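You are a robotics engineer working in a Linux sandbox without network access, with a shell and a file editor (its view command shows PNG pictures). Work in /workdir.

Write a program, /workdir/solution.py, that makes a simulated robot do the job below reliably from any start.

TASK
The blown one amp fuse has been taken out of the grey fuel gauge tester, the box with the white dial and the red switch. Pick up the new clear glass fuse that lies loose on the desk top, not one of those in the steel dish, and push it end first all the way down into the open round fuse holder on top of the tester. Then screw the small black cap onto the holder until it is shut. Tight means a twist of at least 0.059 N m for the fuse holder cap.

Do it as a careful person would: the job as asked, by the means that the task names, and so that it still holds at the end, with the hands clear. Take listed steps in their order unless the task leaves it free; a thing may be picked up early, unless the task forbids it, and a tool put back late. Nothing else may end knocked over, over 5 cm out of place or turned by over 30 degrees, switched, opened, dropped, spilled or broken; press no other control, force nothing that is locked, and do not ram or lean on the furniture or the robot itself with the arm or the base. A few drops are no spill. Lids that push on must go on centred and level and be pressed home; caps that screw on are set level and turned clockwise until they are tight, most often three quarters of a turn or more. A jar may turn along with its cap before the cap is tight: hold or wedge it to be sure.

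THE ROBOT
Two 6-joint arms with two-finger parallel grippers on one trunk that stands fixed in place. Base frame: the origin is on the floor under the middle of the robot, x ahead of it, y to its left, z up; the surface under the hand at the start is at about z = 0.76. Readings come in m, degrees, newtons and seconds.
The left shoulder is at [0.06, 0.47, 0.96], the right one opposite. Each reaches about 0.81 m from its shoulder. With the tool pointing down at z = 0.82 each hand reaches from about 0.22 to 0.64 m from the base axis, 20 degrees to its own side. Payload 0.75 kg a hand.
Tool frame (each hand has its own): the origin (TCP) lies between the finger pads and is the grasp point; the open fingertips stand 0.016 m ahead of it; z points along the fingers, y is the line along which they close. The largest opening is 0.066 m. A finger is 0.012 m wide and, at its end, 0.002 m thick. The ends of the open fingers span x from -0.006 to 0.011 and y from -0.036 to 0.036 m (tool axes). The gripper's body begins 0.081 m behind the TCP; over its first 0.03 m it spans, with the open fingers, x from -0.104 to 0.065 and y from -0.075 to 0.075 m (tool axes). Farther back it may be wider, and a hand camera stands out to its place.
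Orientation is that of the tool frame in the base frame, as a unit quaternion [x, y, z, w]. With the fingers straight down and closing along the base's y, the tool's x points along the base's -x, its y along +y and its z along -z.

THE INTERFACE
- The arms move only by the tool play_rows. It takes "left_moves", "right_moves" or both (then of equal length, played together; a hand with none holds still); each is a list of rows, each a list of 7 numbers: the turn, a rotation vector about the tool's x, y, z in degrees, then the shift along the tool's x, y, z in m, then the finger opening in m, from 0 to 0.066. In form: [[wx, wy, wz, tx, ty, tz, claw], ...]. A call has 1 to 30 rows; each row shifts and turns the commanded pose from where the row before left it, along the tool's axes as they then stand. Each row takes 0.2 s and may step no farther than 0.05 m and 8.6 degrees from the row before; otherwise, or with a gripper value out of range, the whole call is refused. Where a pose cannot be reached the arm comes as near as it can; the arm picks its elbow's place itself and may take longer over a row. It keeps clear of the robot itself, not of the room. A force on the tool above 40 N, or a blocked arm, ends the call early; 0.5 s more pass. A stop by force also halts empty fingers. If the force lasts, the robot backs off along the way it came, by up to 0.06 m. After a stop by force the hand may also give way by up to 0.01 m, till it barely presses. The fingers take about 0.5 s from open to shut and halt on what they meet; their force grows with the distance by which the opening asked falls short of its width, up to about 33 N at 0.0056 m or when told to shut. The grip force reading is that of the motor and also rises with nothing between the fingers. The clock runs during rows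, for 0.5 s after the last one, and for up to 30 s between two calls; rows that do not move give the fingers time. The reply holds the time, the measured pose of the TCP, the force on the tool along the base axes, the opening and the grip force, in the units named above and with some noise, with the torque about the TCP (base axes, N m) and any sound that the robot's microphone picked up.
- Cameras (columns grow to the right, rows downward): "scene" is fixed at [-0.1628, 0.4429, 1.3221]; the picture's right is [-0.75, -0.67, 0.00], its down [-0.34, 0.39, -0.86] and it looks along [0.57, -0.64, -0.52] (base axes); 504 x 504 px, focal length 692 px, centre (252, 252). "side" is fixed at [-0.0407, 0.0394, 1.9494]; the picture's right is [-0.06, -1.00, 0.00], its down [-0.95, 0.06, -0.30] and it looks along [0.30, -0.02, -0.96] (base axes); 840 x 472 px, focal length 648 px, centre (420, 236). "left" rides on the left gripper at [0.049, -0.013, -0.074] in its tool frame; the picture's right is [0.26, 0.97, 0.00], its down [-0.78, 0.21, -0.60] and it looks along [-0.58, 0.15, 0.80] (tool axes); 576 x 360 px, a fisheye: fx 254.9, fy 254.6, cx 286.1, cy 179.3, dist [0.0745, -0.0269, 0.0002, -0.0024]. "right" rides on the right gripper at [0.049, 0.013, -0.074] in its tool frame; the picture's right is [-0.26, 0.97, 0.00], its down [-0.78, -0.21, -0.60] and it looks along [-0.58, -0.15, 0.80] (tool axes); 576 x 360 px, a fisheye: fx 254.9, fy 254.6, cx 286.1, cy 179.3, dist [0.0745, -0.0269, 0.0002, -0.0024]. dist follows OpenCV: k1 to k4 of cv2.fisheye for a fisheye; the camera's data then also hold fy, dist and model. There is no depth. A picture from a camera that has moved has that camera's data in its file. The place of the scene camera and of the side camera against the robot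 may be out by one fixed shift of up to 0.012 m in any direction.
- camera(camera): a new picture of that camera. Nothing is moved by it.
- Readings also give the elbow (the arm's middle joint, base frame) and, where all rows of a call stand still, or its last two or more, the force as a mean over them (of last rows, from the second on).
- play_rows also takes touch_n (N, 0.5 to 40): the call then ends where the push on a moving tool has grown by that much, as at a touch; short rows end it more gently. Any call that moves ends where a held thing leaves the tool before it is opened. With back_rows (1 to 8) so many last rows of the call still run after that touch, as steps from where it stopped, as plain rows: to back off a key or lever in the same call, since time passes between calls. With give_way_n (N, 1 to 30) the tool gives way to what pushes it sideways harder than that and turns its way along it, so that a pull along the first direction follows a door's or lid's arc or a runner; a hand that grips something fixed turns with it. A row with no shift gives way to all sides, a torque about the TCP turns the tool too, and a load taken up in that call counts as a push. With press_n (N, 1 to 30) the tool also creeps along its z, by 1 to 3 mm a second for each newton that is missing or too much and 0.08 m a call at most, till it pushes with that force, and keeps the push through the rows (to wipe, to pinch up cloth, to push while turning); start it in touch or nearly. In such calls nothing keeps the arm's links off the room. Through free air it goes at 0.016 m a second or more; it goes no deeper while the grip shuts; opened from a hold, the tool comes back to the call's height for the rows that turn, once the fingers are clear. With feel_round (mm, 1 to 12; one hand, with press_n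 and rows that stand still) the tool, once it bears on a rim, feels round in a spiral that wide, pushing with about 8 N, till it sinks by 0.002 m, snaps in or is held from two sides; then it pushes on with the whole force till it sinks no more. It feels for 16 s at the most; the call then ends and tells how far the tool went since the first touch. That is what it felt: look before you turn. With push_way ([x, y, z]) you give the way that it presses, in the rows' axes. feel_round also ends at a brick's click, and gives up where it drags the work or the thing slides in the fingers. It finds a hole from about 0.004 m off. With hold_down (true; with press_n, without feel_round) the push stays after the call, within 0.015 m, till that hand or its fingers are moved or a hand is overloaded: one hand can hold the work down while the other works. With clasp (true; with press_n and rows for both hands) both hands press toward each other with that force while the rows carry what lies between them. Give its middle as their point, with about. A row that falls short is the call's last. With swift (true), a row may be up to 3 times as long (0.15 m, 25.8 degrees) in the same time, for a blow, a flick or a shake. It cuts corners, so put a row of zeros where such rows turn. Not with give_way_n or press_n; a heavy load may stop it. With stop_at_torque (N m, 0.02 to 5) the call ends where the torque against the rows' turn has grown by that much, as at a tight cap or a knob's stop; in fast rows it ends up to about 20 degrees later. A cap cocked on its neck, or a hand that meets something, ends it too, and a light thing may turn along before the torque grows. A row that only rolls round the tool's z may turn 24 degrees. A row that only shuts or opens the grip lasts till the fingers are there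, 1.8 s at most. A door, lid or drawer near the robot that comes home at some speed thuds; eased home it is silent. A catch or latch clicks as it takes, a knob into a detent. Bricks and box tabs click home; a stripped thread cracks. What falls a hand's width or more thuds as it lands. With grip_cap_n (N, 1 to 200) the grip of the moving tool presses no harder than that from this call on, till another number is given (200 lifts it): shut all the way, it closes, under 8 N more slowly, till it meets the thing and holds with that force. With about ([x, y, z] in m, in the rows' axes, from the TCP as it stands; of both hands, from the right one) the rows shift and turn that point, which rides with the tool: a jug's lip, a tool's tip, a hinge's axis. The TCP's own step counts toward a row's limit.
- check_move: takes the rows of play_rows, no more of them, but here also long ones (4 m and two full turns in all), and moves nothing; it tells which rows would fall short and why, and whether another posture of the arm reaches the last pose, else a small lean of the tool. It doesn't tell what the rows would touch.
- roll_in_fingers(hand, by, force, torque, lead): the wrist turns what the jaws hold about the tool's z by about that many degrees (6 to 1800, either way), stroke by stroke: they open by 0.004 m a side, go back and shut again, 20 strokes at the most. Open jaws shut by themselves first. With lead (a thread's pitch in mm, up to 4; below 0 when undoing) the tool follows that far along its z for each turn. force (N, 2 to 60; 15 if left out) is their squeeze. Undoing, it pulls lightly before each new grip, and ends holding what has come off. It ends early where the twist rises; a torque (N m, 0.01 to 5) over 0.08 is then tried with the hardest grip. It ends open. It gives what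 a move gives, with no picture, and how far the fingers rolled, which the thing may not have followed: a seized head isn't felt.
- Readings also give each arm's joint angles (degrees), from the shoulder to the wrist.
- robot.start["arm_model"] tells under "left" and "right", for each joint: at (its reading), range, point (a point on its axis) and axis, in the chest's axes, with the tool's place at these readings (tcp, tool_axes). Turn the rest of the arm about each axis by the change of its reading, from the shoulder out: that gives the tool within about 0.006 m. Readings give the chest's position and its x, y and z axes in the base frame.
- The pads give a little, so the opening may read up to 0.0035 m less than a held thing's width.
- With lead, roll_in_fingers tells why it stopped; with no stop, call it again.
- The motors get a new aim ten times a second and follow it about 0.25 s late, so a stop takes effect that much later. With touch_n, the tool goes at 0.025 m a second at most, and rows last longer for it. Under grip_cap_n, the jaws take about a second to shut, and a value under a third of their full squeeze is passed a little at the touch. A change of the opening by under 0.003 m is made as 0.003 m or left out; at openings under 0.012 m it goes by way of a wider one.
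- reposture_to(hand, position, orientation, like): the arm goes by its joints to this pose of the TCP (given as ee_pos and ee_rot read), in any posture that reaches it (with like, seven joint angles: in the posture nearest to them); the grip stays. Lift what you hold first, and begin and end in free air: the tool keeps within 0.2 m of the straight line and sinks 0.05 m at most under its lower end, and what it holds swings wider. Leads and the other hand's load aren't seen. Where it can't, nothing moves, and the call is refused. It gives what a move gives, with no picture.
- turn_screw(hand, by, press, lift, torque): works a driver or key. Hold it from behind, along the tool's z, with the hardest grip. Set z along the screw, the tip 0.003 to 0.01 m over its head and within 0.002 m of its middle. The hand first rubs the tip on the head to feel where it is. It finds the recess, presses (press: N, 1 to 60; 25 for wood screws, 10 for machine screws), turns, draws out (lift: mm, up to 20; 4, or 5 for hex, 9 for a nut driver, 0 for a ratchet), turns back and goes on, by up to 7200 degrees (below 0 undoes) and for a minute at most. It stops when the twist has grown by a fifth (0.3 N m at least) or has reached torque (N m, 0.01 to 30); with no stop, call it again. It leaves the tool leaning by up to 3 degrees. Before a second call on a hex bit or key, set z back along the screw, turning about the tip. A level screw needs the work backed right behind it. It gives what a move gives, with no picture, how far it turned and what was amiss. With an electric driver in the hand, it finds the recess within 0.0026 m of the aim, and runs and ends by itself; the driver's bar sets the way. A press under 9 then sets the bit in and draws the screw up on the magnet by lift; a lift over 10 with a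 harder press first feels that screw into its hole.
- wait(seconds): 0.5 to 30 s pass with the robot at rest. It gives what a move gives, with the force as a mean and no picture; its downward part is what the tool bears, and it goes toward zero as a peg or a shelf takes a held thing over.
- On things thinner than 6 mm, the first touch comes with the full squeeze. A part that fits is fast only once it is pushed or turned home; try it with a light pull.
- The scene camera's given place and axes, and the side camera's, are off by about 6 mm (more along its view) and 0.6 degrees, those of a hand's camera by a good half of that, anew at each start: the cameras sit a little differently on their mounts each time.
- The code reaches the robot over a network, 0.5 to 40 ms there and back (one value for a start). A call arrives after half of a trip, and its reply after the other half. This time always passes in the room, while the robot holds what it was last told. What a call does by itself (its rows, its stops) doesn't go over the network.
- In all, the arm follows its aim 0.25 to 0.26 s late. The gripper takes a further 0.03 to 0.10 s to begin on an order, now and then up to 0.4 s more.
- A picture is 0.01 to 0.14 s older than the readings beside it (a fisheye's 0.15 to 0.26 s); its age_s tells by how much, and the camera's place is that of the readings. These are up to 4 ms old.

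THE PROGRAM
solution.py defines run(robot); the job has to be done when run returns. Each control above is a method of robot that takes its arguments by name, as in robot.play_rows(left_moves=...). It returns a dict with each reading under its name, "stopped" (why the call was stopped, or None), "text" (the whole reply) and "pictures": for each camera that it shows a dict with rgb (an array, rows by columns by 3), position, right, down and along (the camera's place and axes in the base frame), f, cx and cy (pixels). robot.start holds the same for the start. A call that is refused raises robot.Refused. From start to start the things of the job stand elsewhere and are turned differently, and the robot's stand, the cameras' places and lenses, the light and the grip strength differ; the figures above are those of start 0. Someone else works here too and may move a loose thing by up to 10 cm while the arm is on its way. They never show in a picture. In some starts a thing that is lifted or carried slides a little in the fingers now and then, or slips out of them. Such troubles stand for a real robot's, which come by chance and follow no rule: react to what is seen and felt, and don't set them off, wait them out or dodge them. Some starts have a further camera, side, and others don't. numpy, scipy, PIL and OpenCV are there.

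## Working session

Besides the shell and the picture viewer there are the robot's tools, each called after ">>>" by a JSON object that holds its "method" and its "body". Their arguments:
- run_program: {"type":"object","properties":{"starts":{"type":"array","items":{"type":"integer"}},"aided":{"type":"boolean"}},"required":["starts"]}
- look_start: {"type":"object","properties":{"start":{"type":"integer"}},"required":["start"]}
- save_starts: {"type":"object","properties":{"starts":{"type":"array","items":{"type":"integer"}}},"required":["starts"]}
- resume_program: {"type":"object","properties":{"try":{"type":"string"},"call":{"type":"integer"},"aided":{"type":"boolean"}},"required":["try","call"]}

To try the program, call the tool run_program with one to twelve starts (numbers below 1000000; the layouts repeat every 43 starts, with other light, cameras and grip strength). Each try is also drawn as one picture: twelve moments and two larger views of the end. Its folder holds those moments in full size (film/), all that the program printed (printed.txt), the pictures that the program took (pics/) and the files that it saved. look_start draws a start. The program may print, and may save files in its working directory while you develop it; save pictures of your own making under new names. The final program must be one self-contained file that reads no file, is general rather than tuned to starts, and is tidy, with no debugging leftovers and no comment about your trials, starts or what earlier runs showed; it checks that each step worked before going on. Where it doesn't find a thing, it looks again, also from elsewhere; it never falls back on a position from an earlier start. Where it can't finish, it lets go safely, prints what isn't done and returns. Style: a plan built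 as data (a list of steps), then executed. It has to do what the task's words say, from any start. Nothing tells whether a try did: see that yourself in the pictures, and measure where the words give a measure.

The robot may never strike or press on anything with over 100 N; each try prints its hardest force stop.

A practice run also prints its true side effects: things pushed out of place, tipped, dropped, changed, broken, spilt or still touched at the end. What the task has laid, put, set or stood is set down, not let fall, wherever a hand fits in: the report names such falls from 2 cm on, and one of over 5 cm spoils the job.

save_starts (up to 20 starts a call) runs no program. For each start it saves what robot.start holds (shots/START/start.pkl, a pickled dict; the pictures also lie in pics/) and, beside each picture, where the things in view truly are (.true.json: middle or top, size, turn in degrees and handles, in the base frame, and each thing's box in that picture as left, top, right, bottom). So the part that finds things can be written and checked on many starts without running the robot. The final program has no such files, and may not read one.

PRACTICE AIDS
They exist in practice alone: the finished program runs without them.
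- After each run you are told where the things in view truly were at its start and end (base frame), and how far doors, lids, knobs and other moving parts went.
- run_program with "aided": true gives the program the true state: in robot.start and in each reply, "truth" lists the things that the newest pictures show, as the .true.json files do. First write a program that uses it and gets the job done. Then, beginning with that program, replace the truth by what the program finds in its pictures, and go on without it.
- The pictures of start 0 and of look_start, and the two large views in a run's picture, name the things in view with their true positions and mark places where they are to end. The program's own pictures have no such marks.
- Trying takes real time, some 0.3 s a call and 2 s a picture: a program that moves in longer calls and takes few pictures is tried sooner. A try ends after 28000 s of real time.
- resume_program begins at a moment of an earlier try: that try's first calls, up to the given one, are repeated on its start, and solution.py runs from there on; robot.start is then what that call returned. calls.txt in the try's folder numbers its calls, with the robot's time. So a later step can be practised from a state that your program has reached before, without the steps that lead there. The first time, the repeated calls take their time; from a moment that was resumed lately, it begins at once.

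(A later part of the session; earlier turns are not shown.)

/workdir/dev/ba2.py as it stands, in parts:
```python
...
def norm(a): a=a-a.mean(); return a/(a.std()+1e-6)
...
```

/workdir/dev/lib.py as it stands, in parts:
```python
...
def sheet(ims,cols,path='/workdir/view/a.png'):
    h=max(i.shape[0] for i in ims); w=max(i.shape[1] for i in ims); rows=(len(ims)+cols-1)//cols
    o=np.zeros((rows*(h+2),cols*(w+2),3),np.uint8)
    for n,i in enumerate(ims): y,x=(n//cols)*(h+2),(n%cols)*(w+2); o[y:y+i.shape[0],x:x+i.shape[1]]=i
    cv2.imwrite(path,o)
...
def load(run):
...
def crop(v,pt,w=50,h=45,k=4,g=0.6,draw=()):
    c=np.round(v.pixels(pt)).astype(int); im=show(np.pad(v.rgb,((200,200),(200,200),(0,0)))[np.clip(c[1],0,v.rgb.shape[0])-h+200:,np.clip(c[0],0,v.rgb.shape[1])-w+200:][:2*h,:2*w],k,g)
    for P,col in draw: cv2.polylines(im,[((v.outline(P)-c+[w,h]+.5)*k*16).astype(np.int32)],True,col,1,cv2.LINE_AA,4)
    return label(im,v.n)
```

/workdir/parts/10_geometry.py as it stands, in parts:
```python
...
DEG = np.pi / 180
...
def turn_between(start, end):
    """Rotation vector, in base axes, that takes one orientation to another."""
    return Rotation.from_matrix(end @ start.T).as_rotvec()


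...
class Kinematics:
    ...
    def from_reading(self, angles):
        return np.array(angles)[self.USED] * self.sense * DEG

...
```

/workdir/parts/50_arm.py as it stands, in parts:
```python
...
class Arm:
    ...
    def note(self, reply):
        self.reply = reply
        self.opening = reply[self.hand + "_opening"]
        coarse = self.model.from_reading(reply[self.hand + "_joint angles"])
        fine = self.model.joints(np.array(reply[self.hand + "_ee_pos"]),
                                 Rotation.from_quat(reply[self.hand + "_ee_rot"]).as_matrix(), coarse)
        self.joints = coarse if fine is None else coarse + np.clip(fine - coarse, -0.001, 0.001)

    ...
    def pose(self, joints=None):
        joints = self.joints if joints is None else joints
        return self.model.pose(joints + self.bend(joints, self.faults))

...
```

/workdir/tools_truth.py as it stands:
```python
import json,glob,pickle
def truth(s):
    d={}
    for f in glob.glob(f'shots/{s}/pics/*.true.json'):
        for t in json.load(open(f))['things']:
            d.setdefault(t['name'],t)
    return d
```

```bash
cd /workdir && cat > dev/w1.py <<'E'
exec(open('dev/lib.py').read())
D,V,A=load('010'); a=A['right']
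L=[e for e in D['log'] if e['call'] in('play_rows','wait')]
prev=None
for i,e in enumerate(L[:-1]):
    if 'right_moves' not in e['kw'] and e['call']!='wait': continue
    a.note(e['rep']); aim=e['arms']['right'][1]
    p,R=a.pose(); ap,aR=a.pose(aim)
    if i<80: print(e['n'],round(e['rep']['t'],2),len(e['kw'].get('right_moves',[])),'q',(a.joints/DEG).round(2),'lag',((aim-a.joints)/DEG).round(2),'p-aim',((p-ap)*1e3).round(1),'rot',(turn_between(aR,R)/DEG).round(2),e['rep']['right_contact_force'])
E
python3 dev/w1.py
```

```text
2 4.0 0 q [51.36 14.04 80.56  0.04 86.04 51.36] lag [ 0.02  0.    0.   -0.06 -0.1   0.  ] p-aim [-0.2 -0.3  0. ] rot [-0.04  0.11 -0.03] [-1.9, -2.0, -1.2]
3 6.7 11 q [ 25.92 -25.43 110.82   0.22  94.64   0.26] lag [-0.23 -0.77  0.75 -0.22 -0.01 -0.26] p-aim [2.8 3.2 0.9] rot [ 0.18  0.13 -0.01] [9.7, 5.5, 6.2]
4 7.7 0 q [ 25.76 -25.54 110.88   0.14  94.74   0.06] lag [-0.07 -0.66  0.69 -0.14 -0.11 -0.06] p-aim [2.5 2.  1.1] rot [0.1  0.13 0.02] [10.0, 6.8, 4.6]
5 12.2 19 q [56.96 46.23 44.05 -0.15 89.93  0.06] lag [ 0.49 -0.07  0.78  0.15 -0.92  0.1 ] p-aim [ 4.2 -3.3  3.4] rot [-0.26 -0.01 -0.4 ] [-12.1, -20.3, -2.9]
6 13.3 0 q [56.96 46.26 44.04 -0.15 89.96  0.06] lag [ 0.49 -0.1   0.78  0.15 -0.94  0.1 ] p-aim [ 4.1 -3.4  3.1] rot [-0.3   0.02 -0.4 ] [-8.3, -14.1, 0.4]
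7 15.2 7 q [57.16 46.87 49.69 -0.12 82.99 -0.05] lag [ 0.29  0.26  1.    0.12 -0.8   0.21] p-aim [ 3.6 -0.3  7.7] rot [ 0.32 -0.35 -0.07] [3.1, 3.6, 6.1]
8 15.9 1 q [57.26 46.95 49.65 -0.12 82.94  0.05] lag [ 0.24  0.17  1.04  0.12 -0.76  0.11] p-aim [3.4 0.1 7.1] rot [ 0.32 -0.35 -0.12] [4.1, 3.8, 6.2]
9 16.6 1 q [57.33 47.14 49.76 -0.16 82.84  0.12] lag [ 0.22 -0.02  0.93  0.16 -0.66  0.03] p-aim [ 3.1 -0.1  4.7] rot [ 0.13 -0.27 -0.17] [-5.1, -10.0, 2.5]
10 17.3 1 q [57.36 47.14 49.86 -0.16 82.84  0.15] lag [ 0.24 -0.02  0.83  0.16 -0.66 -0.  ] p-aim [ 3.1 -0.6  4.1] rot [ 0.05 -0.22 -0.22] [-3.1, -4.8, 2.2]
11 18.0 1 q [57.38 47.21 49.76 -0.11 82.84  0.16] lag [ 0.27 -0.08  0.93  0.11 -0.66 -0.01] p-aim [ 3.3 -0.4  4. ] rot [ 0.1  -0.19 -0.27] [-1.4, -3.2, 2.9]
12 18.8 1 q [57.43 47.2  49.81 -0.11 82.79  0.21] lag [ 0.27 -0.08  0.88  0.11 -0.6  -0.06] p-aim [ 3.4 -0.4  3.8] rot [ 0.11 -0.2  -0.32] [-0.6, -1.7, 3.8]
13 19.5 1 q [57.56 47.16 50.36 -0.16 82.44  0.26] lag [ 0.19 -0.03  0.33  0.16 -0.26 -0.1 ] p-aim [ 2.3 -0.9  1.4] rot [-0.05 -0.15 -0.28] [7.6, 10.3, 4.5]
14 20.2 1 q [57.58 47.22 50.54 -0.1  82.33  0.21] lag [ 0.22 -0.09  0.15  0.1  -0.14 -0.05] p-aim [ 2.1 -1.3 -0.2] rot [-0.13 -0.04 -0.26] [4.5, 6.5, 3.0]
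15 20.9 1 q [57.59 47.21 50.56 -0.1  82.28  0.22] lag [ 0.26 -0.09  0.12  0.1  -0.09 -0.06] p-aim [ 2.5 -1.5 -0.2] rot [-0.1  -0.06 -0.31] [3.8, 5.8, 2.6]
16 21.6 1 q [57.6  47.2  50.61 -0.1  82.25  0.23] lag [ 0.3  -0.08  0.08  0.1  -0.06 -0.07] p-aim [ 2.8 -1.7 -0.3] rot [-0.1  -0.06 -0.36] [4.4, 5.5, 2.4]
17 22.3 1 q [57.61 47.19 50.65 -0.1  82.24  0.23] lag [ 0.34 -0.06  0.04  0.1  -0.06 -0.08] p-aim [ 3.1 -2.1 -0.4] rot [-0.12 -0.04 -0.41] [-2.2, -5.2, 1.4]
18 23.1 1 q [57.66 47.2  50.69 -0.1  82.17  0.19] lag [ 0.34 -0.07 -0.    0.1   0.02 -0.04] p-aim [ 3.1 -2.  -0.7] rot [-0.1  -0.06 -0.37] [8.4, 11.9, 4.8]
19 23.8 1 q [57.84 47.2  50.69 -0.1  82.16  0.21] lag [ 0.21 -0.08 -0.01  0.1   0.03 -0.05] p-aim [ 2.  -1.3 -0.8] rot [-0.1  -0.06 -0.25] [-10.9, -17.1, -2.1]
20 24.5 1 q [57.84 47.22 50.64 -0.1  82.2   0.21] lag [ 0.26 -0.1   0.05  0.1  -0.01 -0.06] p-aim [ 2.5 -1.5 -0.7] rot [-0.1  -0.06 -0.3 ] [-10.6, -17.8, -1.6]
21 25.2 1 q [57.95 47.21 50.66 -0.1  82.17  0.26] lag [ 0.2  -0.09  0.03  0.1   0.02 -0.1 ] p-aim [ 2.  -1.2 -0.7] rot [-0.08 -0.07 -0.29] [-6.5, -12.5, -1.4]
22 25.9 1 q [57.96 47.22 50.65 -0.1  82.19  0.26] lag [ 0.14 -0.09  0.04  0.1  -0.   -0.1 ] p-aim [ 1.5 -0.9 -0.7] rot [-0.1  -0.06 -0.23] [-0.9, -1.6, 0.7]
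23 26.6 1 q [57.96 47.15 50.66 -0.1  82.24  0.26] lag [ 0.09 -0.03  0.03  0.1  -0.06 -0.1 ] p-aim [ 1.  -0.8 -0.1] rot [-0.1  -0.06 -0.18] [-11.5, -18.2, -2.9]
24 27.3 1 q [57.96 47.24 50.56 -0.1  82.24  0.26] lag [ 0.04 -0.12  0.13  0.1  -0.06 -0.1 ] p-aim [ 0.7 -0.2 -0.5] rot [-0.09 -0.06 -0.13] [-3.5, -6.1, -0.2]
25 28.1 1 q [57.96 47.24 50.56 -0.1  82.24  0.26] lag [-0.01 -0.12  0.13  0.1  -0.06 -0.1 ] p-aim [ 0.3  0.  -0.5] rot [-0.09 -0.06 -0.08] [-1.7, -2.7, 1.1]
26 28.8 1 q [57.96 47.24 50.56 -0.1  82.24  0.26] lag [-0.06 -0.12  0.13  0.1  -0.06 -0.1 ] p-aim [-0.1  0.3 -0.5] rot [-0.09 -0.06 -0.03] [-1.2, -1.1, 1.6]
27 29.5 1 q [57.95 47.24 50.56 -0.1  82.24  0.26] lag [-0.1  -0.12  0.13  0.1  -0.06 -0.1 ] p-aim [-0.4  0.5 -0.5] rot [-0.09 -0.06  0.01] [1.3, 2.2, 0.2]
28 30.2 1 q [57.94 47.24 50.66 -0.1  82.24  0.26] lag [-0.14 -0.12  0.03  0.1  -0.06 -0.1 ] p-aim [-1.   0.4 -1. ] rot [-0.17 -0.01  0.05] [-0.4, 2.4, 1.6]
29 30.9 1 q [57.85 47.24 50.66 -0.1  82.24  0.16] lag [-0.1  -0.12  0.03  0.1  -0.06 -0.  ] p-aim [-0.6  0.1 -1. ] rot [-0.17 -0.01  0.11] [6.9, 12.5, 3.6]
30 31.6 1 q [57.84 47.24 50.66 -0.1  82.24  0.16] lag [-0.14 -0.12  0.03  0.1  -0.06 -0.  ] p-aim [-1.   0.4 -1. ] rot [-0.17 -0.01  0.15] [5.9, 11.0, 2.9]
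31 32.3 1 q [57.7  47.24 50.66 -0.1  82.24  0.06] lag [-0.05 -0.12  0.03  0.1  -0.06  0.1 ] p-aim [-0.2 -0.1 -1. ] rot [-0.17 -0.01  0.16] [-2.8, -3.5, 0.2]
32 33.1 1 q [57.69 47.24 50.66 -0.1  82.24  0.06] lag [-0.09 -0.12  0.03  0.1  -0.06  0.1 ] p-aim [-0.5  0.1 -1. ] rot [-0.17 -0.01  0.2 ] [-2.4, -2.3, 0.0]
33 33.8 1 q [57.68 47.29 50.15 -0.09 82.87  0.16] lag [-0.13 -0.16  0.53  0.09 -0.68 -0.  ] p-aim [-1.   0.2  1.2] rot [-0.31  0.09  0.14] [-14.4, -22.0, -4.3]
34 34.5 1 q [57.66 47.32 50.07 -0.09 82.94  0.16] lag [-0.16 -0.2   0.62  0.09 -0.76 -0.  ] p-aim [-1.2  0.4  1.3] rot [-0.33  0.1   0.17] [-13.4, -20.6, -2.9]
35 35.2 1 q [57.64 47.34 50.01 -0.09 82.96  0.16] lag [-0.19 -0.22  0.68  0.09 -0.77 -0.  ] p-aim [-1.4  0.7  1.4] rot [-0.31  0.09  0.2 ] [-10.1, -16.3, -1.5]
36 35.9 1 q [57.6  47.34 49.99 -0.1  82.74  0.16] lag [-0.15 -0.22  0.85  0.1  -0.56 -0.  ] p-aim [-0.2  1.7  2.3] rot [ 0.01 -0.12  0.16] [5.2, 8.1, 5.0]
37 36.6 1 q [57.59 47.27 50.46 -0.15 82.44  0.16] lag [-0.14 -0.14  0.53  0.15 -0.26 -0.  ] p-aim [-0.1  1.4  1.4] rot [ 0.03 -0.19  0.16] [6.8, 11.5, 5.2]
38 37.4 1 q [57.54 47.36 50.77 -0.04 82.27  0.16] lag [-0.09 -0.23  0.37  0.04 -0.09 -0.  ] p-aim [-0.1  1.2 -0.3] rot [ 0.02 -0.06  0.1 ] [7.3, 12.8, 4.7]
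39 38.1 1 q [57.54 47.31 50.86 -0.04 82.24  0.16] lag [-0.09 -0.19  0.43  0.04 -0.06 -0.  ] p-aim [0.1 1.6 0.4] rot [ 0.14 -0.14  0.1 ] [-6.0, -10.2, -0.9]
40 38.8 1 q [57.56 47.28 51.06 -0.14 82.24  0.16] lag [-0.11 -0.16  0.38  0.14 -0.06 -0.  ] p-aim [0.2 1.3 0.4] rot [ 0.07 -0.2   0.12] [7.5, 11.9, 3.8]
41 39.5 1 q [57.52 47.28 51.36 -0.13 82.04  0.06] lag [-0.07 -0.16  0.23  0.13  0.14  0.1 ] p-aim [ 0.5  1.2 -0.3] rot [ 0.12 -0.22  0.19] [6.8, 11.9, 3.0]
42 40.2 1 q [57.5  47.36 51.34 -0.07 82.14  0.06] lag [-0.05 -0.23  0.4   0.07  0.05  0.1 ] p-aim [ 0.7  1.4 -0.2] rot [ 0.14 -0.17  0.15] [4.9, 8.6, 2.9]
43 40.9 1 q [57.48 47.34 51.25 -0.15 82.84  0.06] lag [-0.03 -0.21  0.64  0.15 -0.66  0.1 ] p-aim [ 0.3 -0.   1.3] rot [-0.27 -0.    0.15] [-13.8, -22.5, -2.9]
44 41.6 1 q [57.47 47.34 51.16 -0.15 82.94  0.06] lag [-0.02 -0.22  0.88  0.15 -0.76  0.1 ] p-aim [0.7 0.5 2.4] rot [-0.16 -0.08  0.14] [0.2, 0.7, 3.3]
45 42.4 1 q [57.49 47.37 51.39 -0.2  82.78  0.06] lag [-0.04 -0.25  0.8   0.2  -0.59  0.1 ] p-aim [0.7 0.7 1.7] rot [-0.14 -0.14  0.17] [6.0, 9.7, 4.2]
46 43.1 1 q [57.47 47.44 51.64 -0.14 82.66  0.06] lag [-0.02 -0.32  0.7   0.14 -0.47  0.1 ] p-aim [0.8 0.6 0.5] rot [-0.15 -0.07  0.14] [7.2, 11.2, 3.3]
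47 43.8 1 q [57.46 47.37 51.97 -0.14 82.34  0.06] lag [-0.01 -0.24  0.52  0.14 -0.16  0.1 ] p-aim [1.1 0.9 0.3] rot [ 0.03 -0.18  0.13] [3.4, 5.5, 0.6]
48 44.5 1 q [57.49 47.34 52.56 -0.23 82.04  0.06] lag [-0.04 -0.22  0.08  0.23  0.14  0.1 ] p-aim [ 0.7  0.2 -1.7] rot [-0.12 -0.2   0.17] [5.9, 11.9, 1.3]
49 45.2 1 q [57.49 47.34 52.56 -0.23 82.04  0.06] lag [-0.04 -0.22  0.23  0.23  0.14  0.1 ] p-aim [ 1.   0.7 -0.9] rot [ 0.01 -0.28  0.17] [3.8, 7.1, 1.2]
50 45.9 1 q [57.48 47.34 52.66 -0.23 82.04  0.06] lag [-0.03 -0.22  0.28  0.23  0.14  0.1 ] p-aim [ 1.2  0.9 -0.7] rot [ 0.05 -0.3   0.16] [6.4, 11.2, 3.5]
51 46.6 1 q [57.46 47.35 52.59 -0.11 82.74 -0.06] lag [-0.01 -0.22  0.49  0.11 -0.56  0.22] p-aim [ 0.2 -0.3  0.4] rot [-0.29  0.07  0.24] [-13.8, -19.0, -3.4]
52 47.4 1 q [57.44 47.36 52.16 -0.06 82.94 -0.09] lag [ 0.01 -0.23  0.78  0.06 -0.76  0.24] p-aim [0.5 0.2 1.8] rot [-0.2   0.07  0.25] [-14.6, -22.0, -2.2]
53 48.1 1 q [57.41 47.4  52.15 -0.07 82.74 -0.07] lag [ 0.04 -0.28  0.64  0.07 -0.56  0.22] p-aim [ 0.8 -0.   0.6] rot [-0.2   0.05  0.19] [1.8, 2.2, 3.5]
54 48.8 1 q [57.41 47.41 52.16 -0.07 82.74 -0.07] lag [ 0.04 -0.28  0.48  0.07 -0.56  0.22] p-aim [ 0.4 -0.6 -0.2] rot [-0.33  0.14  0.19] [-11.2, -16.0, -1.5]
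55 49.5 1 q [57.43 47.38 52.06 -0.13 82.84 -0.04] lag [ 0.02 -0.25  0.43  0.13 -0.66  0.2 ] p-aim [ 0.1 -1.  -0.2] rot [-0.47  0.16  0.19] [-12.8, -21.1, -2.5]
56 50.2 1 q [57.44 47.44 51.84 -0.23 82.96 -0.04] lag [ 0.01 -0.31  0.5   0.23 -0.77  0.2 ] p-aim [ 0.2 -1.4 -0.4] rot [-0.61  0.13  0.22] [-4.1, -7.7, 0.1]
57 50.9 1 q [57.42 47.4  51.66 -0.14 82.84 -0.05] lag [ 0.03 -0.27  0.53  0.14 -0.66  0.21] p-aim [ 0.5 -0.8  0.1] rot [-0.41  0.1   0.19] [-13.4, -21.1, -2.7]
58 51.8 1 q [57.45 47.46 51.54 -0.1  82.5   0.16] lag [-0.   -0.33  0.5   0.1  -0.31 -0.  ] p-aim [ 0.6  0.3 -0.7] rot [-0.18  0.    0.01] [7.3, 11.0, 4.6]
59 52.5 1 q [57.46 47.46 51.54 -0.2  82.56  0.16] lag [-0.01 -0.33  0.35  0.2  -0.37 -0.  ] p-aim [ 0.4 -0.6 -1.4] rot [-0.41  0.03  0.03] [-4.0, -7.1, 0.5]
60 53.2 1 q [57.41 47.34 51.46 -0.15 82.64  0.05] lag [ 0.04 -0.22  0.28  0.15 -0.46  0.11] p-aim [ 0.4 -1.1 -0.6] rot [-0.41  0.08  0.09] [-12.6, -19.5, -3.3]
61 53.9 1 q [57.44 47.44 51.06 -0.21 82.84  0.08] lag [ 0.01 -0.32  0.53  0.21 -0.66  0.07] p-aim [ 0.5 -0.9 -0.3] rot [-0.48  0.07  0.09] [-12.3, -21.0, -2.0]
62 54.6 1 q [57.46 47.46 51.01 -0.26 82.87  0.13] lag [-0.01 -0.34  0.43  0.26 -0.69  0.02] p-aim [ 0.1 -1.3 -1. ] rot [-0.64  0.11  0.06] [-5.9, -9.7, -0.2]
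63 55.3 1 q [57.45 47.52 50.94 -0.16 82.7   0.16] lag [ 0.   -0.4   0.35  0.16 -0.51 -0.  ] p-aim [-0.  -1.1 -2. ] rot [-0.56  0.17  0.02] [1.5, 2.9, 2.5]
64 56.0 1 q [57.45 47.55 50.94 -0.16 82.66  0.16] lag [-0.   -0.42  0.2   0.16 -0.47 -0.  ] p-aim [-0.3 -1.5 -3. ] rot [-0.67  0.24  0.02] [-5.5, -8.5, -0.8]
65 56.8 1 q [57.45 47.5  50.87 -0.16 82.76  0.16] lag [ 0.   -0.38  0.12  0.16 -0.57 -0.  ] p-aim [-0.6 -2.  -3. ] rot [-0.79  0.32  0.02] [-12.1, -18.5, -4.1]
66 57.5 1 q [57.4  47.47 50.8  -0.27 82.66  0.16] lag [ 0.05 -0.34  0.03  0.27 -0.48 -0.  ] p-aim [ 0.1 -2.5 -3.1] rot [-0.81  0.19 -0.02] [-11.1, -18.5, -1.9]
67 58.2 1 q [57.4  47.47 50.76 -0.24 82.29  0.1 ] lag [ 0.05 -0.34 -0.07  0.24 -0.11  0.05] p-aim [ 0.5 -1.7 -3.7] rot [-0.57  0.08  0.04] [2.8, 3.6, 1.3]
68 58.9 1 q [57.39 47.51 50.69 -0.24 82.31  0.1 ] lag [ 0.06 -0.39 -0.01  0.34 -0.13  0.06] p-aim [ 0.9 -1.8 -3.8] rot [-0.62 -0.    0.05] [2.3, 2.6, 1.3]
69 59.6 1 q [57.39 47.51 50.69 -0.24 82.31  0.1 ] lag [ 0.06 -0.39 -0.01  0.44 -0.13  0.06] p-aim [ 1.2 -2.  -3.8] rot [-0.68 -0.09  0.06] [0.8, 1.6, 0.5]
70 60.3 1 q [57.4  47.5  50.4   0.06 82.71  0.16] lag [ 0.05 -0.38  0.29  0.24 -0.52 -0.  ] p-aim [ 0.5 -1.7 -2.2] rot [-0.65  0.13 -0.02] [-12.9, -20.1, -3.6]
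71 61.0 1 q [57.43 47.44 50.46  0.22 82.54  0.16] lag [ 0.02 -0.32  0.23  0.18 -0.36 -0.  ] p-aim [ 0.3 -1.  -1.9] rot [-0.47  0.09  0.01] [0.2, 0.0, 1.2]
72 61.8 1 q [57.41 47.44 50.46  0.32 82.44  0.14] lag [ 0.04 -0.32  0.23  0.18 -0.26  0.02] p-aim [ 0.6 -0.8 -1.9] rot [-0.38  0.04  0.  ] [-9.8, -15.6, -2.2]
73 62.5 1 q [57.41 47.45 50.36  0.32 82.46  0.04] lag [ 0.04 -0.33  0.33  0.28 -0.27  0.11] p-aim [ 1.1 -0.7 -1.5] rot [-0.37 -0.09  0.11] [-9.0, -13.7, -1.8]
74 63.2 1 q [57.42 47.47 50.36  0.32 82.49  0.04] lag [ 0.03 -0.35  0.33  0.38 -0.31  0.11] p-aim [ 1.3 -1.  -1.7] rot [-0.47 -0.14  0.13] [-5.5, -9.4, 0.4]
75 63.9 1 q [57.43 47.56 50.04  0.64 82.86  0.12] lag [ 0.02 -0.43  0.65  0.16 -0.67  0.03] p-aim [ 0.5 -0.6 -0.9] rot [-0.47  0.11  0.05] [-14.0, -20.6, -4.2]
76 64.6 1 q [57.41 47.53 49.88  0.68 82.88  0.09] lag [ 0.04 -0.4   0.81  0.22 -0.69  0.06] p-aim [ 1.2 -0.3  0.3] rot [-0.35 -0.03  0.06] [-13.8, -20.8, -2.5]
77 65.3 1 q [57.43 47.44 49.86  0.64 82.84  0.12] lag [ 0.02 -0.32  0.83  0.36 -0.66  0.04] p-aim [ 1.6 -0.2  1.2] rot [-0.31 -0.22  0.07] [-11.0, -17.8, -2.7]
78 66.0 1 q [57.42 47.46 49.86  0.64 82.84  0.11] lag [ 0.03 -0.33  0.83  0.26 -0.66  0.04] p-aim [ 1.4 -0.   1.1] rot [-0.27 -0.13  0.06] [-6.2, -8.2, -0.8]
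79 66.8 1 q [57.42 47.54 49.86  0.64 82.84  0.11] lag [ 0.03 -0.42  0.83  0.16 -0.66  0.04] p-aim [1.  0.1 0.2] rot [-0.29 -0.    0.04] [-5.9, -9.9, -0.1]
80 67.5 1 q [57.42 47.54 49.86  0.64 82.84  0.06] lag [ 0.03 -0.42  0.83  0.06 -0.66  0.1 ] p-aim [0.7 0.3 0.2] rot [-0.23  0.08  0.08] [-1.2, -2.4, 1.1]
```

```bash
cd /workdir && cat > dev/w2.py <<'E'
exec(open('dev/lib.py').read())
D,V,A=load('010'); a=A['right']
L=[e for e in D['log'] if e['call'] in('play_rows','wait')]
def jac(q):
    p,R=a.model.pose(q); J=[]
    for j in range(6):
        p2,R2=a.model.pose(q+1e-6*np.eye(6)[j]); J.append(np.r_[(p2-p),turn_between(R,R2)]*1e6)
    return np.array(J)
for i,e in enumerate(L[:-1]):
    if 'right_moves' not in e['kw'] and e['call']!='wait': continue
    r=e['rep']; a.note(r); aim=e['arms']['right'][1]
    tau=-jac(a.joints)@np.r_[r['right_contact_force'],r['right_wrist_torque']]
    q=a.model.from_reading(r['right_joint angles']); p,R=a.model.pose(q)
    if i<70: print(e['n'],'lag',((aim-q)/DEG).round(2),'tau',tau.round(2),'fk-read',((p-r['right_ee_pos'])*1e3).round(1))
print(L[30]['rep']['text']); print(L[30]['kw'])
E
python3 dev/w2.py
```

```text
2 lag [ 0.08 -0.06  0.06 -0.12 -0.16  0.06] tau [-0.09 -0.21 -0.81  0.03 -0.38 -0.01] fk-read [ 0.2 -0.3 -0.1]
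3 lag [-0.21 -0.8   0.77 -0.2  -0.07 -0.2 ] tau [-0.11  0.44  4.21 -0.07  2.62 -0.04] fk-read [-0.3 -0.3  0. ]
4 lag [-0.01 -0.6   0.67 -0.2  -0.17  0.  ] tau [-0.35 -0.1   3.79 -0.28  2.71 -0.04] fk-read [-0.3 -0.4  0.2]
5 lag [ 0.55 -0.04  0.72  0.1  -0.88  0.15] tau [ 0.53 -2.74 -5.88  0.2  -4.98  0.  ] fk-read [ 0.3 -0.2 -0. ]
6 lag [ 0.55 -0.04  0.72  0.1  -0.88  0.15] tau [ 0.43 -0.73 -3.52  0.21 -3.62 -0.01] fk-read [ 0.4 -0.5 -0. ]
7 lag [ 0.25  0.22  0.99  0.1  -0.81  0.25] tau [0.32 3.35 2.53 0.17 0.55 0.04] fk-read [-0.4  0.1 -0.4]
8 lag [ 0.3   0.22  0.99  0.1  -0.71  0.15] tau [0.76 3.52 2.78 0.31 0.74 0.02] fk-read [ 0.5 -0.3  0.2]
9 lag [ 0.25 -0.08  0.99  0.1  -0.71  0.05] tau [ 0.61  0.43 -2.01  0.29 -2.35  0.01] fk-read [ 0.  -0.1 -0.2]
10 lag [ 0.3  -0.08  0.89  0.1  -0.71  0.05] tau [-0.05  0.61 -0.87  0.03 -1.32  0.04] fk-read [ 0.1 -0.5 -0.5]
11 lag [ 0.25 -0.08  0.89  0.1  -0.71 -0.05] tau [ 0.31  1.16 -0.15  0.13 -0.89  0.  ] fk-read [-0.4 -0.2 -0.1]
12 lag [ 0.3  -0.08  0.89  0.1  -0.61 -0.05] tau [ 0.2   1.76  0.49  0.08 -0.58  0.03] fk-read [ 0.2 -0.1  0.1]
13 lag [ 0.25 -0.08  0.39  0.1  -0.31 -0.05] tau [0.49 3.2  4.07 0.18 2.23 0.  ] fk-read [ 0.4 -0.3  0.1]
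14 lag [ 0.2  -0.08  0.09  0.1  -0.11 -0.05] tau [ 0.22  2.15  2.63  0.09  1.42 -0.05] fk-read [-0.3 -0.1 -0.3]
15 lag [ 0.25 -0.08  0.09  0.1  -0.11 -0.05] tau [ 0.07  1.84  2.27  0.04  1.22 -0.02] fk-read [-0.2 -0.1 -0.1]
16 lag [ 0.3  -0.08  0.09  0.1  -0.11 -0.05] tau [ 0.45  1.75  2.25  0.2   1.25 -0.02] fk-read [-0.1 -0.1  0. ]
17 lag [ 0.35 -0.08  0.09  0.1  -0.11 -0.05] tau [ 0.53  0.32 -0.94  0.18 -1.13 -0.01] fk-read [-0.  -0.1  0.1]
18 lag [ 0.4  -0.08 -0.01  0.1  -0.01 -0.05] tau [0.4  3.45 4.53 0.21 2.51 0.  ] fk-read [ 0.5 -0.5 -0.1]
19 lag [ 0.25 -0.08 -0.01  0.1  -0.01 -0.05] tau [-0.1  -2.56 -5.26 -0.   -3.8   0.04] fk-read [ 0.2 -0.3  0. ]
20 lag [ 0.3  -0.08  0.09  0.1  -0.01 -0.05] tau [ 0.27 -2.32 -5.22  0.11 -3.89  0.02] fk-read [ 0.4 -0.1  0.4]
21 lag [ 0.25 -0.08  0.09  0.1  -0.01 -0.05] tau [ 0.6  -1.73 -3.61  0.24 -2.62  0.03] fk-read [ 0.5 -0.1  0.5]
22 lag [ 0.2  -0.08  0.09  0.1  -0.01 -0.05] tau [ 0.05  0.36 -0.11  0.04 -0.25 -0.  ] fk-read [ 0.6 -0.2  0.4]
23 lag [ 0.15 -0.08  0.09  0.1  -0.11 -0.05] tau [-0.04 -2.99 -5.69 -0.04 -3.95 -0.  ] fk-read [ 0.5 -0.3  0.4]
24 lag [ 0.1  -0.18  0.19  0.1  -0.11 -0.05] tau [ 0.2  -0.53 -1.6   0.09 -1.26 -0.05] fk-read [ 0.7 -0.1 -0.1]
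25 lag [ 0.05 -0.18  0.19  0.1  -0.11 -0.05] tau [ 0.01  0.2  -0.6  -0.02 -0.79 -0.01] fk-read [ 0.6 -0.1 -0.1]
26 lag [-0.   -0.18  0.19  0.1  -0.11 -0.05] tau [-0.21  0.61 -0.06 -0.06 -0.47 -0.03] fk-read [ 0.6 -0.1 -0. ]
27 lag [-0.05 -0.18  0.19  0.1  -0.11 -0.05] tau [-0.01  0.26  0.62  0.01  0.45 -0.03] fk-read [ 0.6 -0.   0.1]
28 lag [-0.1  -0.18  0.09  0.1  -0.11 -0.05] tau [-0.88  0.98  0.86 -0.32  0.3  -0.02] fk-read [ 0.2 -0.4 -0.4]
29 lag [-0.05 -0.18  0.09  0.1  -0.11  0.05] tau [-0.46  2.89  4.23 -0.14  2.57  0.  ] fk-read [ 0.4 -0.3 -0.3]
30 lag [-0.1  -0.18  0.09  0.1  -0.11  0.05] tau [-0.43  2.35  3.59 -0.14  2.21 -0.05] fk-read [ 0.4 -0.2 -0.1]
31 lag [-0.05 -0.18  0.09  0.1  -0.11  0.15] tau [-0.28 -0.26 -1.03 -0.08 -0.9  -0.  ] fk-read [-0.  -0.  -0.1]
32 lag [-0.1  -0.18  0.09  0.1  -0.11  0.15] tau [-0.38 -0.27 -0.78 -0.14 -0.65 -0.06] fk-read [-0.1  0.1 -0.1]
33 lag [-0.15 -0.18  0.59  0.1  -0.71  0.05] tau [-0.27 -4.09 -7.17 -0.06 -4.87  0.05] fk-read [-0.1  0.2  0.1]
34 lag [-0.1  -0.18  0.59  0.1  -0.81  0.05] tau [-0.22 -3.18 -6.34 -0.03 -4.53  0.06] fk-read [ 0.4 -0.7  0.1]
35 lag [-0.15 -0.18  0.69  0.1  -0.81  0.05] tau [ 0.05 -2.18 -4.84  0.05 -3.66  0.06] fk-read [ 0.4 -0.3  0.5]
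36 lag [-0.15 -0.18  0.84  0.1  -0.61  0.05] tau [-0.02  3.18  3.41  0.06  1.56  0.04] fk-read [-0.2 -0.2  0.4]
37 lag [-0.15 -0.18  0.59  0.1  -0.31  0.05] tau [-0.25  3.63  4.4  -0.06  2.32  0.01] fk-read [-0.1  0.3  0.3]
38 lag [-0.05 -0.18  0.34  0.1  -0.11  0.05] tau [-0.44  3.45  4.57 -0.12  2.55  0.04] fk-read [ 0.5 -0.5  0.5]
39 lag [-0.05 -0.18  0.49  0.1  -0.11  0.05] tau [ 0.24 -1.13 -2.79  0.08 -2.01 -0.01] fk-read [ 0.6 -0.3  0.6]
40 lag [-0.05 -0.18  0.44  0.1  -0.11  0.05] tau [-0.02  2.9   4.16  0.04  2.42 -0.02] fk-read [ 0.2 -0.6  0.3]
41 lag [-0.05 -0.18  0.29  0.1   0.09  0.15] tau [-0.32  2.6   4.   -0.11  2.5  -0.05] fk-read [0.2 0.1 0.5]
42 lag [-0.05 -0.18  0.34  0.1   0.09  0.15] tau [-0.25  2.47  3.29 -0.11  1.98 -0.02] fk-read [-0.  -0.1  0.2]
43 lag [-0.05 -0.18  0.69  0.2  -0.71  0.15] tau [ 0.29 -3.52 -6.98  0.01 -4.93 -0.02] fk-read [-0.1 -0.   0.6]
44 lag [-0.05 -0.28  0.94  0.2  -0.81  0.15] tau [-0.09  1.6   0.85 -0.13 -0.16 -0.03] fk-read [-0.1 -0.  -0. ]
45 lag [-0.05 -0.28  0.79  0.2  -0.61  0.15] tau [-0.06  2.95  3.67 -0.11  1.9  -0.03] fk-read [-0.1 -0.1 -0.3]
46 lag [-0.05 -0.28  0.64  0.2  -0.41  0.15] tau [ 0.02  2.64  3.9  -0.05  2.29  0.  ] fk-read [-0.3 -0.3 -0.5]
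47 lag [-0.05 -0.28  0.49  0.2  -0.21  0.15] tau [-0.05  0.92  1.8   0.01  1.3  -0.  ] fk-read [-0.5 -0.3 -0.5]
48 lag [-0.05 -0.28  0.14  0.2   0.09  0.15] tau [-0.78  1.68  3.44 -0.26  2.38 -0.01] fk-read [-0.1  0.3 -0.3]
49 lag [-0.05 -0.28  0.29  0.2   0.09  0.15] tau [-0.32  1.61  2.57 -0.09  1.8  -0.02] fk-read [-0.1  0.3 -0.2]
50 lag [-0.05 -0.28  0.34  0.2   0.09  0.15] tau [-0.31  3.02  4.17 -0.09  2.46 -0.04] fk-read [-0.3  0.2 -0.6]
51 lag [ 0.05 -0.28  0.49  0.1  -0.61  0.25] tau [-0.76 -3.68 -6.53 -0.22 -4.31 -0.  ] fk-read [ 0.3 -0.6 -0.5]
52 lag [ 0.05 -0.28  0.84  0.1  -0.81  0.25] tau [-0.29 -3.17 -6.81  0.04 -4.85  0.03] fk-read [ 0.6 -0.1  0.4]
53 lag [ 0.05 -0.28  0.69  0.1  -0.61  0.25] tau [ 0.18  1.8   1.34 -0.    0.16  0.  ] fk-read [ 0.1 -0.2  0.3]
54 lag [ 0.05 -0.28  0.54  0.1  -0.61  0.25] tau [-0.4  -2.37 -5.08 -0.26 -3.67 -0.04] fk-read [ 0.1 -0.2  0.4]
55 lag [ 0.05 -0.28  0.49  0.1  -0.71  0.25] tau [ 0.32 -3.25 -6.53  0.06 -4.57  0.01] fk-read [-0.1 -0.4  0.3]
56 lag [ 0.05 -0.28  0.44  0.2  -0.71  0.25] tau [ 0.34 -0.88 -2.29  0.09 -1.9   0.05] fk-read [ 0.2 -0.2 -0.1]
57 lag [ 0.05 -0.28  0.59  0.2  -0.71  0.25] tau [ 0.07 -3.47 -6.74 -0.08 -4.76 -0.02] fk-read [ 0.3 -0.1  0.4]
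58 lag [ 0.05 -0.28  0.44  0.1  -0.31  0.05] tau [0.13 3.35 4.24 0.   2.26 0.  ] fk-read [ 0.3 -0.5  0.3]
59 lag [ 0.05 -0.28  0.29  0.2  -0.31  0.05] tau [ 0.21 -0.52 -1.94 -0.02 -1.71  0.04] fk-read [ 0.3 -0.6  0.4]
60 lag [ 0.05 -0.28  0.34  0.2  -0.51  0.05] tau [-0.01 -3.46 -6.3  -0.1  -4.26 -0.04] fk-read [ 0.2 -0.2  0.4]
61 lag [ 0.05 -0.38  0.59  0.2  -0.71  0.05] tau [ 0.57 -3.07 -6.42  0.08 -4.74 -0.03] fk-read [ 0.3 -0.2 -0.2]
62 lag [ 0.05 -0.38  0.44  0.2  -0.71  0.05] tau [ 0.19 -1.09 -2.84 -0.03 -2.28 -0.04] fk-read [ 0.3 -0.3 -0.3]
63 lag [ 0.05 -0.38  0.29  0.1  -0.51  0.05] tau [-0.15  1.3   1.16  0.03  0.28 -0.02] fk-read [ 0.  -0.4 -0.2]
64 lag [ 0.05 -0.38  0.14  0.1  -0.41  0.05] tau [ 0.02 -1.26 -2.66  0.07 -1.97 -0.05] fk-read [ 0.2 -0.2 -0.2]
65 lag [ 0.05 -0.38  0.09  0.1  -0.61  0.05] tau [-0.09 -3.78 -6.22  0.03 -4.03 -0.03] fk-read [ 0.1 -0.4 -0.1]
66 lag [ 0.05 -0.38  0.04  0.3  -0.51  0.05] tau [ 0.34 -3.04 -5.97  0.01 -4.48  0.02] fk-read [-0.  -0.2 -0.3]
67 lag [ 0.05 -0.38 -0.01  0.3  -0.11  0.05] tau [0.2  0.73 1.11 0.15 0.53 0.03] fk-read [ 0.3  0.1 -0. ]
68 lag [ 0.05 -0.38 -0.01  0.4  -0.11  0.05] tau [0.29 0.69 0.9  0.2  0.36 0.01] fk-read [ 0.2 -0.   0.1]
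69 lag [ 0.05 -0.38 -0.01  0.5  -0.11  0.05] tau [-0.11  0.11  0.26  0.01  0.04  0.  ] fk-read [ 0.2 -0.   0.1]
70 lag [ 0.05 -0.38  0.29  0.3  -0.51  0.05] tau [-0.01 -3.65 -6.5   0.08 -4.44 -0.02] fk-read [ 0.2 -0.1  0. ]
t: 32.3
left_ee_pos: [0.2584, 0.3745, 1.0774]
left_ee_rot: [0.221, 0.975, -0.006, 0.0]
left_contact_force: [2.9, -2.9, 0.1]
left_wrist_torque: [-0.05, -0.07, -0.01]
left_opening: 0.066
left_grip_force: 0.1
left_joint angles: [25.1, -26.3, 0.0, 112.1, 0.7, 94.1, -0.5]
left_elbow: [-0.0119, 0.5039, 1.255]
right_ee_pos: [0.3581, 0.0009, 0.8789]
right_ee_rot: [-0.482, 0.876, -0.001, 0.0]
right_contact_force: [-2.8, -3.5, 0.2]
right_wrist_torque: [-0.02, -0.01, 0.0]
right_opening: 0.066
right_grip_force: 0.2
right_joint angles: [57.7, 47.3, 0.0, 50.6, -0.1, 82.3, 0.0]
right_elbow: [0.1991, -0.2499, 1.1199]
right joints allow a turn about the tool's z of: [170.0, -170.0]
chest position: [0.0001, -0.0, 0.96]
chest axes: [[1.0, 0.0, 0.0], [0.0, 1.0, 0.0], [0.0, 0.0, 1.0]]
{'right_moves': [[4.99949957982374e-16, 2.2010939872477997e-15, 0.05000000000000046, -1.0973732129400692e-06, -0.00048658264485677263, -1.534619576277951e-20, 0.066]]}
```

```bash
cd /workdir && head -c 7000 runs/009_start2/printed.txt; echo; python3 - <<'E'
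import json,glob
f=sorted(glob.glob('shots/2/pics/*.true.json'))[0]; print(f); d=json.load(open(f)); 
for t in (d if isinstance(d,list) else d.get('things',d)): print(t)
E
```

```text
cal 12 0.24 [-0.1 -0.3 -1.4] [0.3287 0.0485 0.8102]
fuse [ 0.3763 -0.1139  0.7632] [ 1.     -0.0036  0.    ]
   path (-0.3 -2.8 101.9) (-3.0 -1.9 18.8) (-0.7 0.7 14.4) (1.8 0.1 11.3) (1.6 -1.0 8.8) (0.2 -0.8 7.7) (-0.1 -0.5 5.3) (-0.4 -0.2 3.0) (-1.5 0.0 0.0) (-1.5 -0.3 -0.6) (-1.5 -0.1 -0.7) (-1.4 0.1 -0.6) (-1.3 0.2 -0.8) (-1.2 0.1 -0.7)
shut p [-0.8 -2.2 -0.8] aim-p [-2.5 -2.1 -9.9] F [-3.1, -1.3, 9.9] T -0.27 q6 130.9 131.3 op 0.005 24.2 
held [-1.1747  0.     21.3179] [-0.703   0.      0.7111]
lift p [-2.1 -2.6  8.8] aim-p [ 0.7  0.8 10. ] F [5.8, 11.7, -11.2] T 0.27 q6 127.4 127.1 op 0.005 24.2 
insert 0.8863898569872991 280.0 [51.0063 38.7215 89.4794 65.0938 37.8134 82.7299]
track None
   path (-0.2 2.8 13.0) (-0.6 2.9 7.7) (-1.1 2.2 3.6) (-0.7 2.3 1.8) (-0.5 2.7 1.6) (0.0 3.5 1.9) (0.1 3.3 1.1) (0.1 3.3 1.8) (-0.0 3.1 1.3) (-0.0 3.8 2.3) (-0.1 2.4 1.8) (-0.1 2.1 1.9) (0.1 2.4 2.0) (0.3 2.4 2.1)
False
felt p [-3.7  9.  -2.5] aim-p [ -1.2 -12.4 -13.9] F [-10.4, -6.5, 8.1] T -0.36 q6 88.1 85.7 op 0.005 23.4 
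   | the right tool went since the first touch: [-0.0039, 0.0069, -0.0042]
track None
up p [-0.5  6.3 -2.1] aim-p [ 0.1 -3.  18.4] F [-0.6, 2.3, -8.9] T -0.28 q6 89.5 87.7 op 0.005 23.7 
up p [-0.6  5.9  4.7] aim-p [ 0.6 -2.4 22.4] F [-1.2, -0.9, -9.9] T -0.29 q6 91.3 89.5 op 0.005 24.5 
up p [-0.   5.6 15.2] aim-p [ 0.1 -2.3 22.1] F [-1.4, -0.3, -9.4] T -0.25 q6 93.8 91.3 op 0.005 23.6 
track None
   path (1.4 -0.4 13.7) (1.4 0.8 11.4) (0.5 -0.2 6.6) (-0.8 0.5 4.6) (-1.1 -0.4 3.0) (-0.5 -0.2 2.4) (0.0 -0.7 2.0) (-0.1 -0.2 2.6) (0.5 0.4 3.1) (1.3 0.8 2.7) (-0.2 -0.3 0.4) (-0.5 -1.2 -2.4) (-0.9 -0.4 -3.1) (0.3 0.5 -3.2) (0.5 1.2 -3.8) (0.7 2.6 -3.3) (0.9 3.2 -4.0) (0.8 3.9 -4.3) (0.2 3.9 -4.4) (0.1 3.9 -4.3)
False
cap [ 0.4453 -0.1345  0.77  ]
cap [ 0.4456 -0.1345  0.77  ]
   path (0.1 -0.5 31.6) (-1.5 -0.7 24.6) (-0.8 -0.1 16.7) (-1.7 0.4 7.4) (-1.8 0.3 7.2) (-0.4 -0.9 5.8) (-1.3 -2.5 1.0) (1.3 -1.2 -0.3)
shut p [ 1.9  0.6 -0.6] aim-p [-0.1 -3.6 -3. ] F [-2.7, -1.3, 5.4] T 0.01 q6 0.4 -1.4 op 0.0159 24.0 
held [ 3.8647  0.     12.4257]
lift p [ 1.8  0.6 14.4] aim-p [ 4.9  0.7 20. ] F [-1.0, -2.0, -7.9] T 0.02 q6 0.4 -1.4 op 0.0159 24.6 
track [ 0.0001  0.0012 -0.0006]
   path (0.2 0.1 31.0) (-0.1 -0.4 27.3) (-1.8 -2.1 17.6) (-1.6 -1.5 17.7) (0.4 1.0 20.0) (0.6 1.4 17.2) (-0.2 -0.8 16.8) (0.4 -0.1 15.7) (-0.3 -1.4 10.8) (-0.5 -1.5 7.6) (-0.3 -1.2 6.8) (0.4 -0.1 7.2) (1.0 0.9 7.5) (1.2 1.1 7.4)
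False
turn p [-0.4  1.3  6.8] aim-p [ -4.4 -11.6  -8.4] F [3.1, 8.3, 7.3] T 0.03 q6 -117.5 -118.8 op 0.0159 24.0 
track None 179.78695121679624
turn p [-1.9  2.5  7.9] aim-p [ -2.9 -12.8  -9.4] F [0.4, 5.1, 6.3] T 0.07 q6 -87.9 -88.8 op 0.0159 23.4 
turn p [-1.1  2.5  7.4] aim-p [ -3.6 -12.8  -8.9] F [1.1, 5.3, 6.6] T 0.07 q6 -57.6 -58.8 op 0.0159 24.3 
turn p [-1.   0.7  7.2] aim-p [ -3.7 -11.   -8.7] F [-1.4, 0.1, 5.8] T 0.04 q6 -27.7 -28.8 op 0.0159 24.3 
track [-0.0003 -0.0006 -0.0001] 177.74398012528368
turn p [0.3 0.2 7.4] aim-p [ -4.9 -10.6  -8.9] F [7.6, 17.4, 10.6] T 0.06 q6 2.2 1.2 op 0.0159 24.2 
turn p [-0.5 -1.8  2.7] aim-p [-4.2 -8.6 -4.2] F [10.3, 18.8, 8.4] T 0.02 q6 32.4 31.2 op 0.0159 24.6 
turn p [-0.5 -1.6  2.7] aim-p [-4.1 -8.7 -4.1] F [6.7, 13.6, 6.5] T 0.05 q6 62.5 61.2 op 0.0159 24.7 
track None 177.74398012528368
turn p [-0.5 -2.8  2.6] aim-p [-4.2 -7.6 -4.1] F [-14.7, -27.0, -0.8] T 0.0 q6 92.3 91.2 op 0.0159 24.2 
turn p [-0.4 -2.4  2.2] aim-p [-4.3 -8.  -3.8] F [-13.6, -26.2, -0.2] T 0.04 q6 122.4 121.2 op 0.0159 24.0 
turn p [ 0.9 -1.6  2.1] aim-p [-5.6 -8.9 -3.7] F [13.0, 26.4, 9.1] T 0.04 q6 152.4 151.2 op 0.0159 24.5 
track [ 0.0006  0.0005 -0.0003] 176.76174854434842

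shots/2/pics/000_left.true.json
{'name': 'one amp fuse', 'centre': [0.37, -0.11, 0.763], 'size': [0.006, 0.006, 0.032], 'yaw': -90.0, 'tilt': 90, 'foot_top_z': [0.759, 0.767], 'box': [108, 29, 122, 55]}
{'name': 'tester fuse holder', 'top': [0.321, 0.052, 0.794], 'size': [0.009, 0.009], 'yaw': 180.0}
{'name': 'fuel gauge tester', 'centre': [0.373, 0.024, 0.795], 'size': [0.15, 0.106, 0.07], 'yaw': 180.0, 'tilt': 0, 'foot_top_z': [0.76, 0.83], 'box': [157, -11, 257, 131]}
{'name': 'tester switch', 'centre': [0.362, 0.052, 0.814], 'moves': 'turns', 'axis': [0.01, 1.0, 0.0], 'pivot': [0.362, 0.052, 0.812], 'now': -10.0, 'shut_open': [-10.0, 10.0], 'box': [210, 52, 225, 72]}
{'name': 'fuel gauge needle', 'centre': [0.421, 0.034, 0.812], 'moves': 'turns', 'axis': [0.0, 0.0, -1.0], 'pivot': [0.411, 0.043, 0.81], 'now': -0.0, 'shut_open': [0.0, 100.0]}
{'name': 'tester battery', 'centre': [0.418, -0.019, 0.796], 'size': [0.026, 0.017, 0.046], 'yaw': 180.0, 'tilt': 0, 'foot_top_z': [0.774, 0.819], 'box': [147, 76, 167, 108]}
{'name': 'fuse holder cap', 'centre': [0.44, -0.13, 0.77], 'size': [0.017, 0.017, 0.02], 'yaw': -90.0, 'tilt': 0, 'foot_top_z': [0.76, 0.78], 'box': [93, 79, 111, 96]}
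{'name': 'test probe', 'centre': [0.514, 0.212, 0.768], 'size': [0.017, 0.017, 0.121], 'yaw': 108.0, 'tilt': 87, 'foot_top_z': [0.756, 0.779], 'box': [272, 162, 340, 182]}
{'name': 'test probe', 'centre': [0.539, 0.203, 0.768], 'size': [0.017, 0.017, 0.121], 'yaw': 104.0, 'tilt': 87, 'foot_top_z': [0.756, 0.779], 'box': [265, 172, 329, 193]}
{'name': 'smoked five amp fuse', 'centre': [0.61, -0.138, 0.767], 'size': [0.006, 0.006, 0.032], 'yaw': -90.0, 'tilt': 90, 'foot_top_z': [0.763, 0.771]}
{'name': 'five amp fuse', 'centre': [0.61, -0.114, 0.767], 'size': [0.006, 0.006, 0.032], 'yaw': -85.0, 'tilt': 90, 'foot_top_z': [0.763, 0.771]}
{'name': 'fuse dish', 'centre': [0.61, -0.115, 0.77], 'size': [0.1, 0.098, 0.019], 'yaw': -90.0, 'tilt': 0, 'foot_top_z': [0.76, 0.779]}
{'name': 'fifteen amp fuse', 'centre': [0.614, -0.126, 0.767], 'size': [0.006, 0.006, 0.032], 'yaw': -95.0, 'tilt': 90, 'foot_top_z': [0.763, 0.771]}
{'name': 'black lead plug', 'centre': [0.61, 0.252, 0.797], 'size': [0.01, 0.022, 0.032], 'yaw': -70.0, 'tilt': 0, 'foot_top_z': [0.781, 0.813], 'box': [309, 226, 316, 237]}
{'name': 'red lead plug', 'centre': [0.628, 0.22, 0.797], 'size': [0.022, 0.009, 0.032], 'yaw': -70.0, 'tilt': 0, 'foot_top_z': [0.781, 0.813], 'box': [287, 228, 300, 238]}
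{'name': 'smoked one amp fuse', 'centre': [0.635, -0.12, 0.767], 'size': [0.006, 0.006, 0.032], 'yaw': 0.0, 'tilt': 90, 'foot_top_z': [0.764, 0.77]}
```

```bash
cd /workdir && cat > dev/w3.py <<'E'
exec(open('dev/lib.py').read())
D,V,A=load('008')
H=np.array([0.3286,0.0484,0.8102])
ims=[]
for v in V[:12]:
    ims.append(crop(v,H,36,30,5,0.45))
for v in V[12:]:
    if v.cam!='scene' and np.linalg.norm(v.position-H)<0.16: ims.append(crop(v,H,36,30,5,0.45))
print(len(ims)); sheet(ims[:24],4)
E
python3 dev/w3.py
```

```text
30
```

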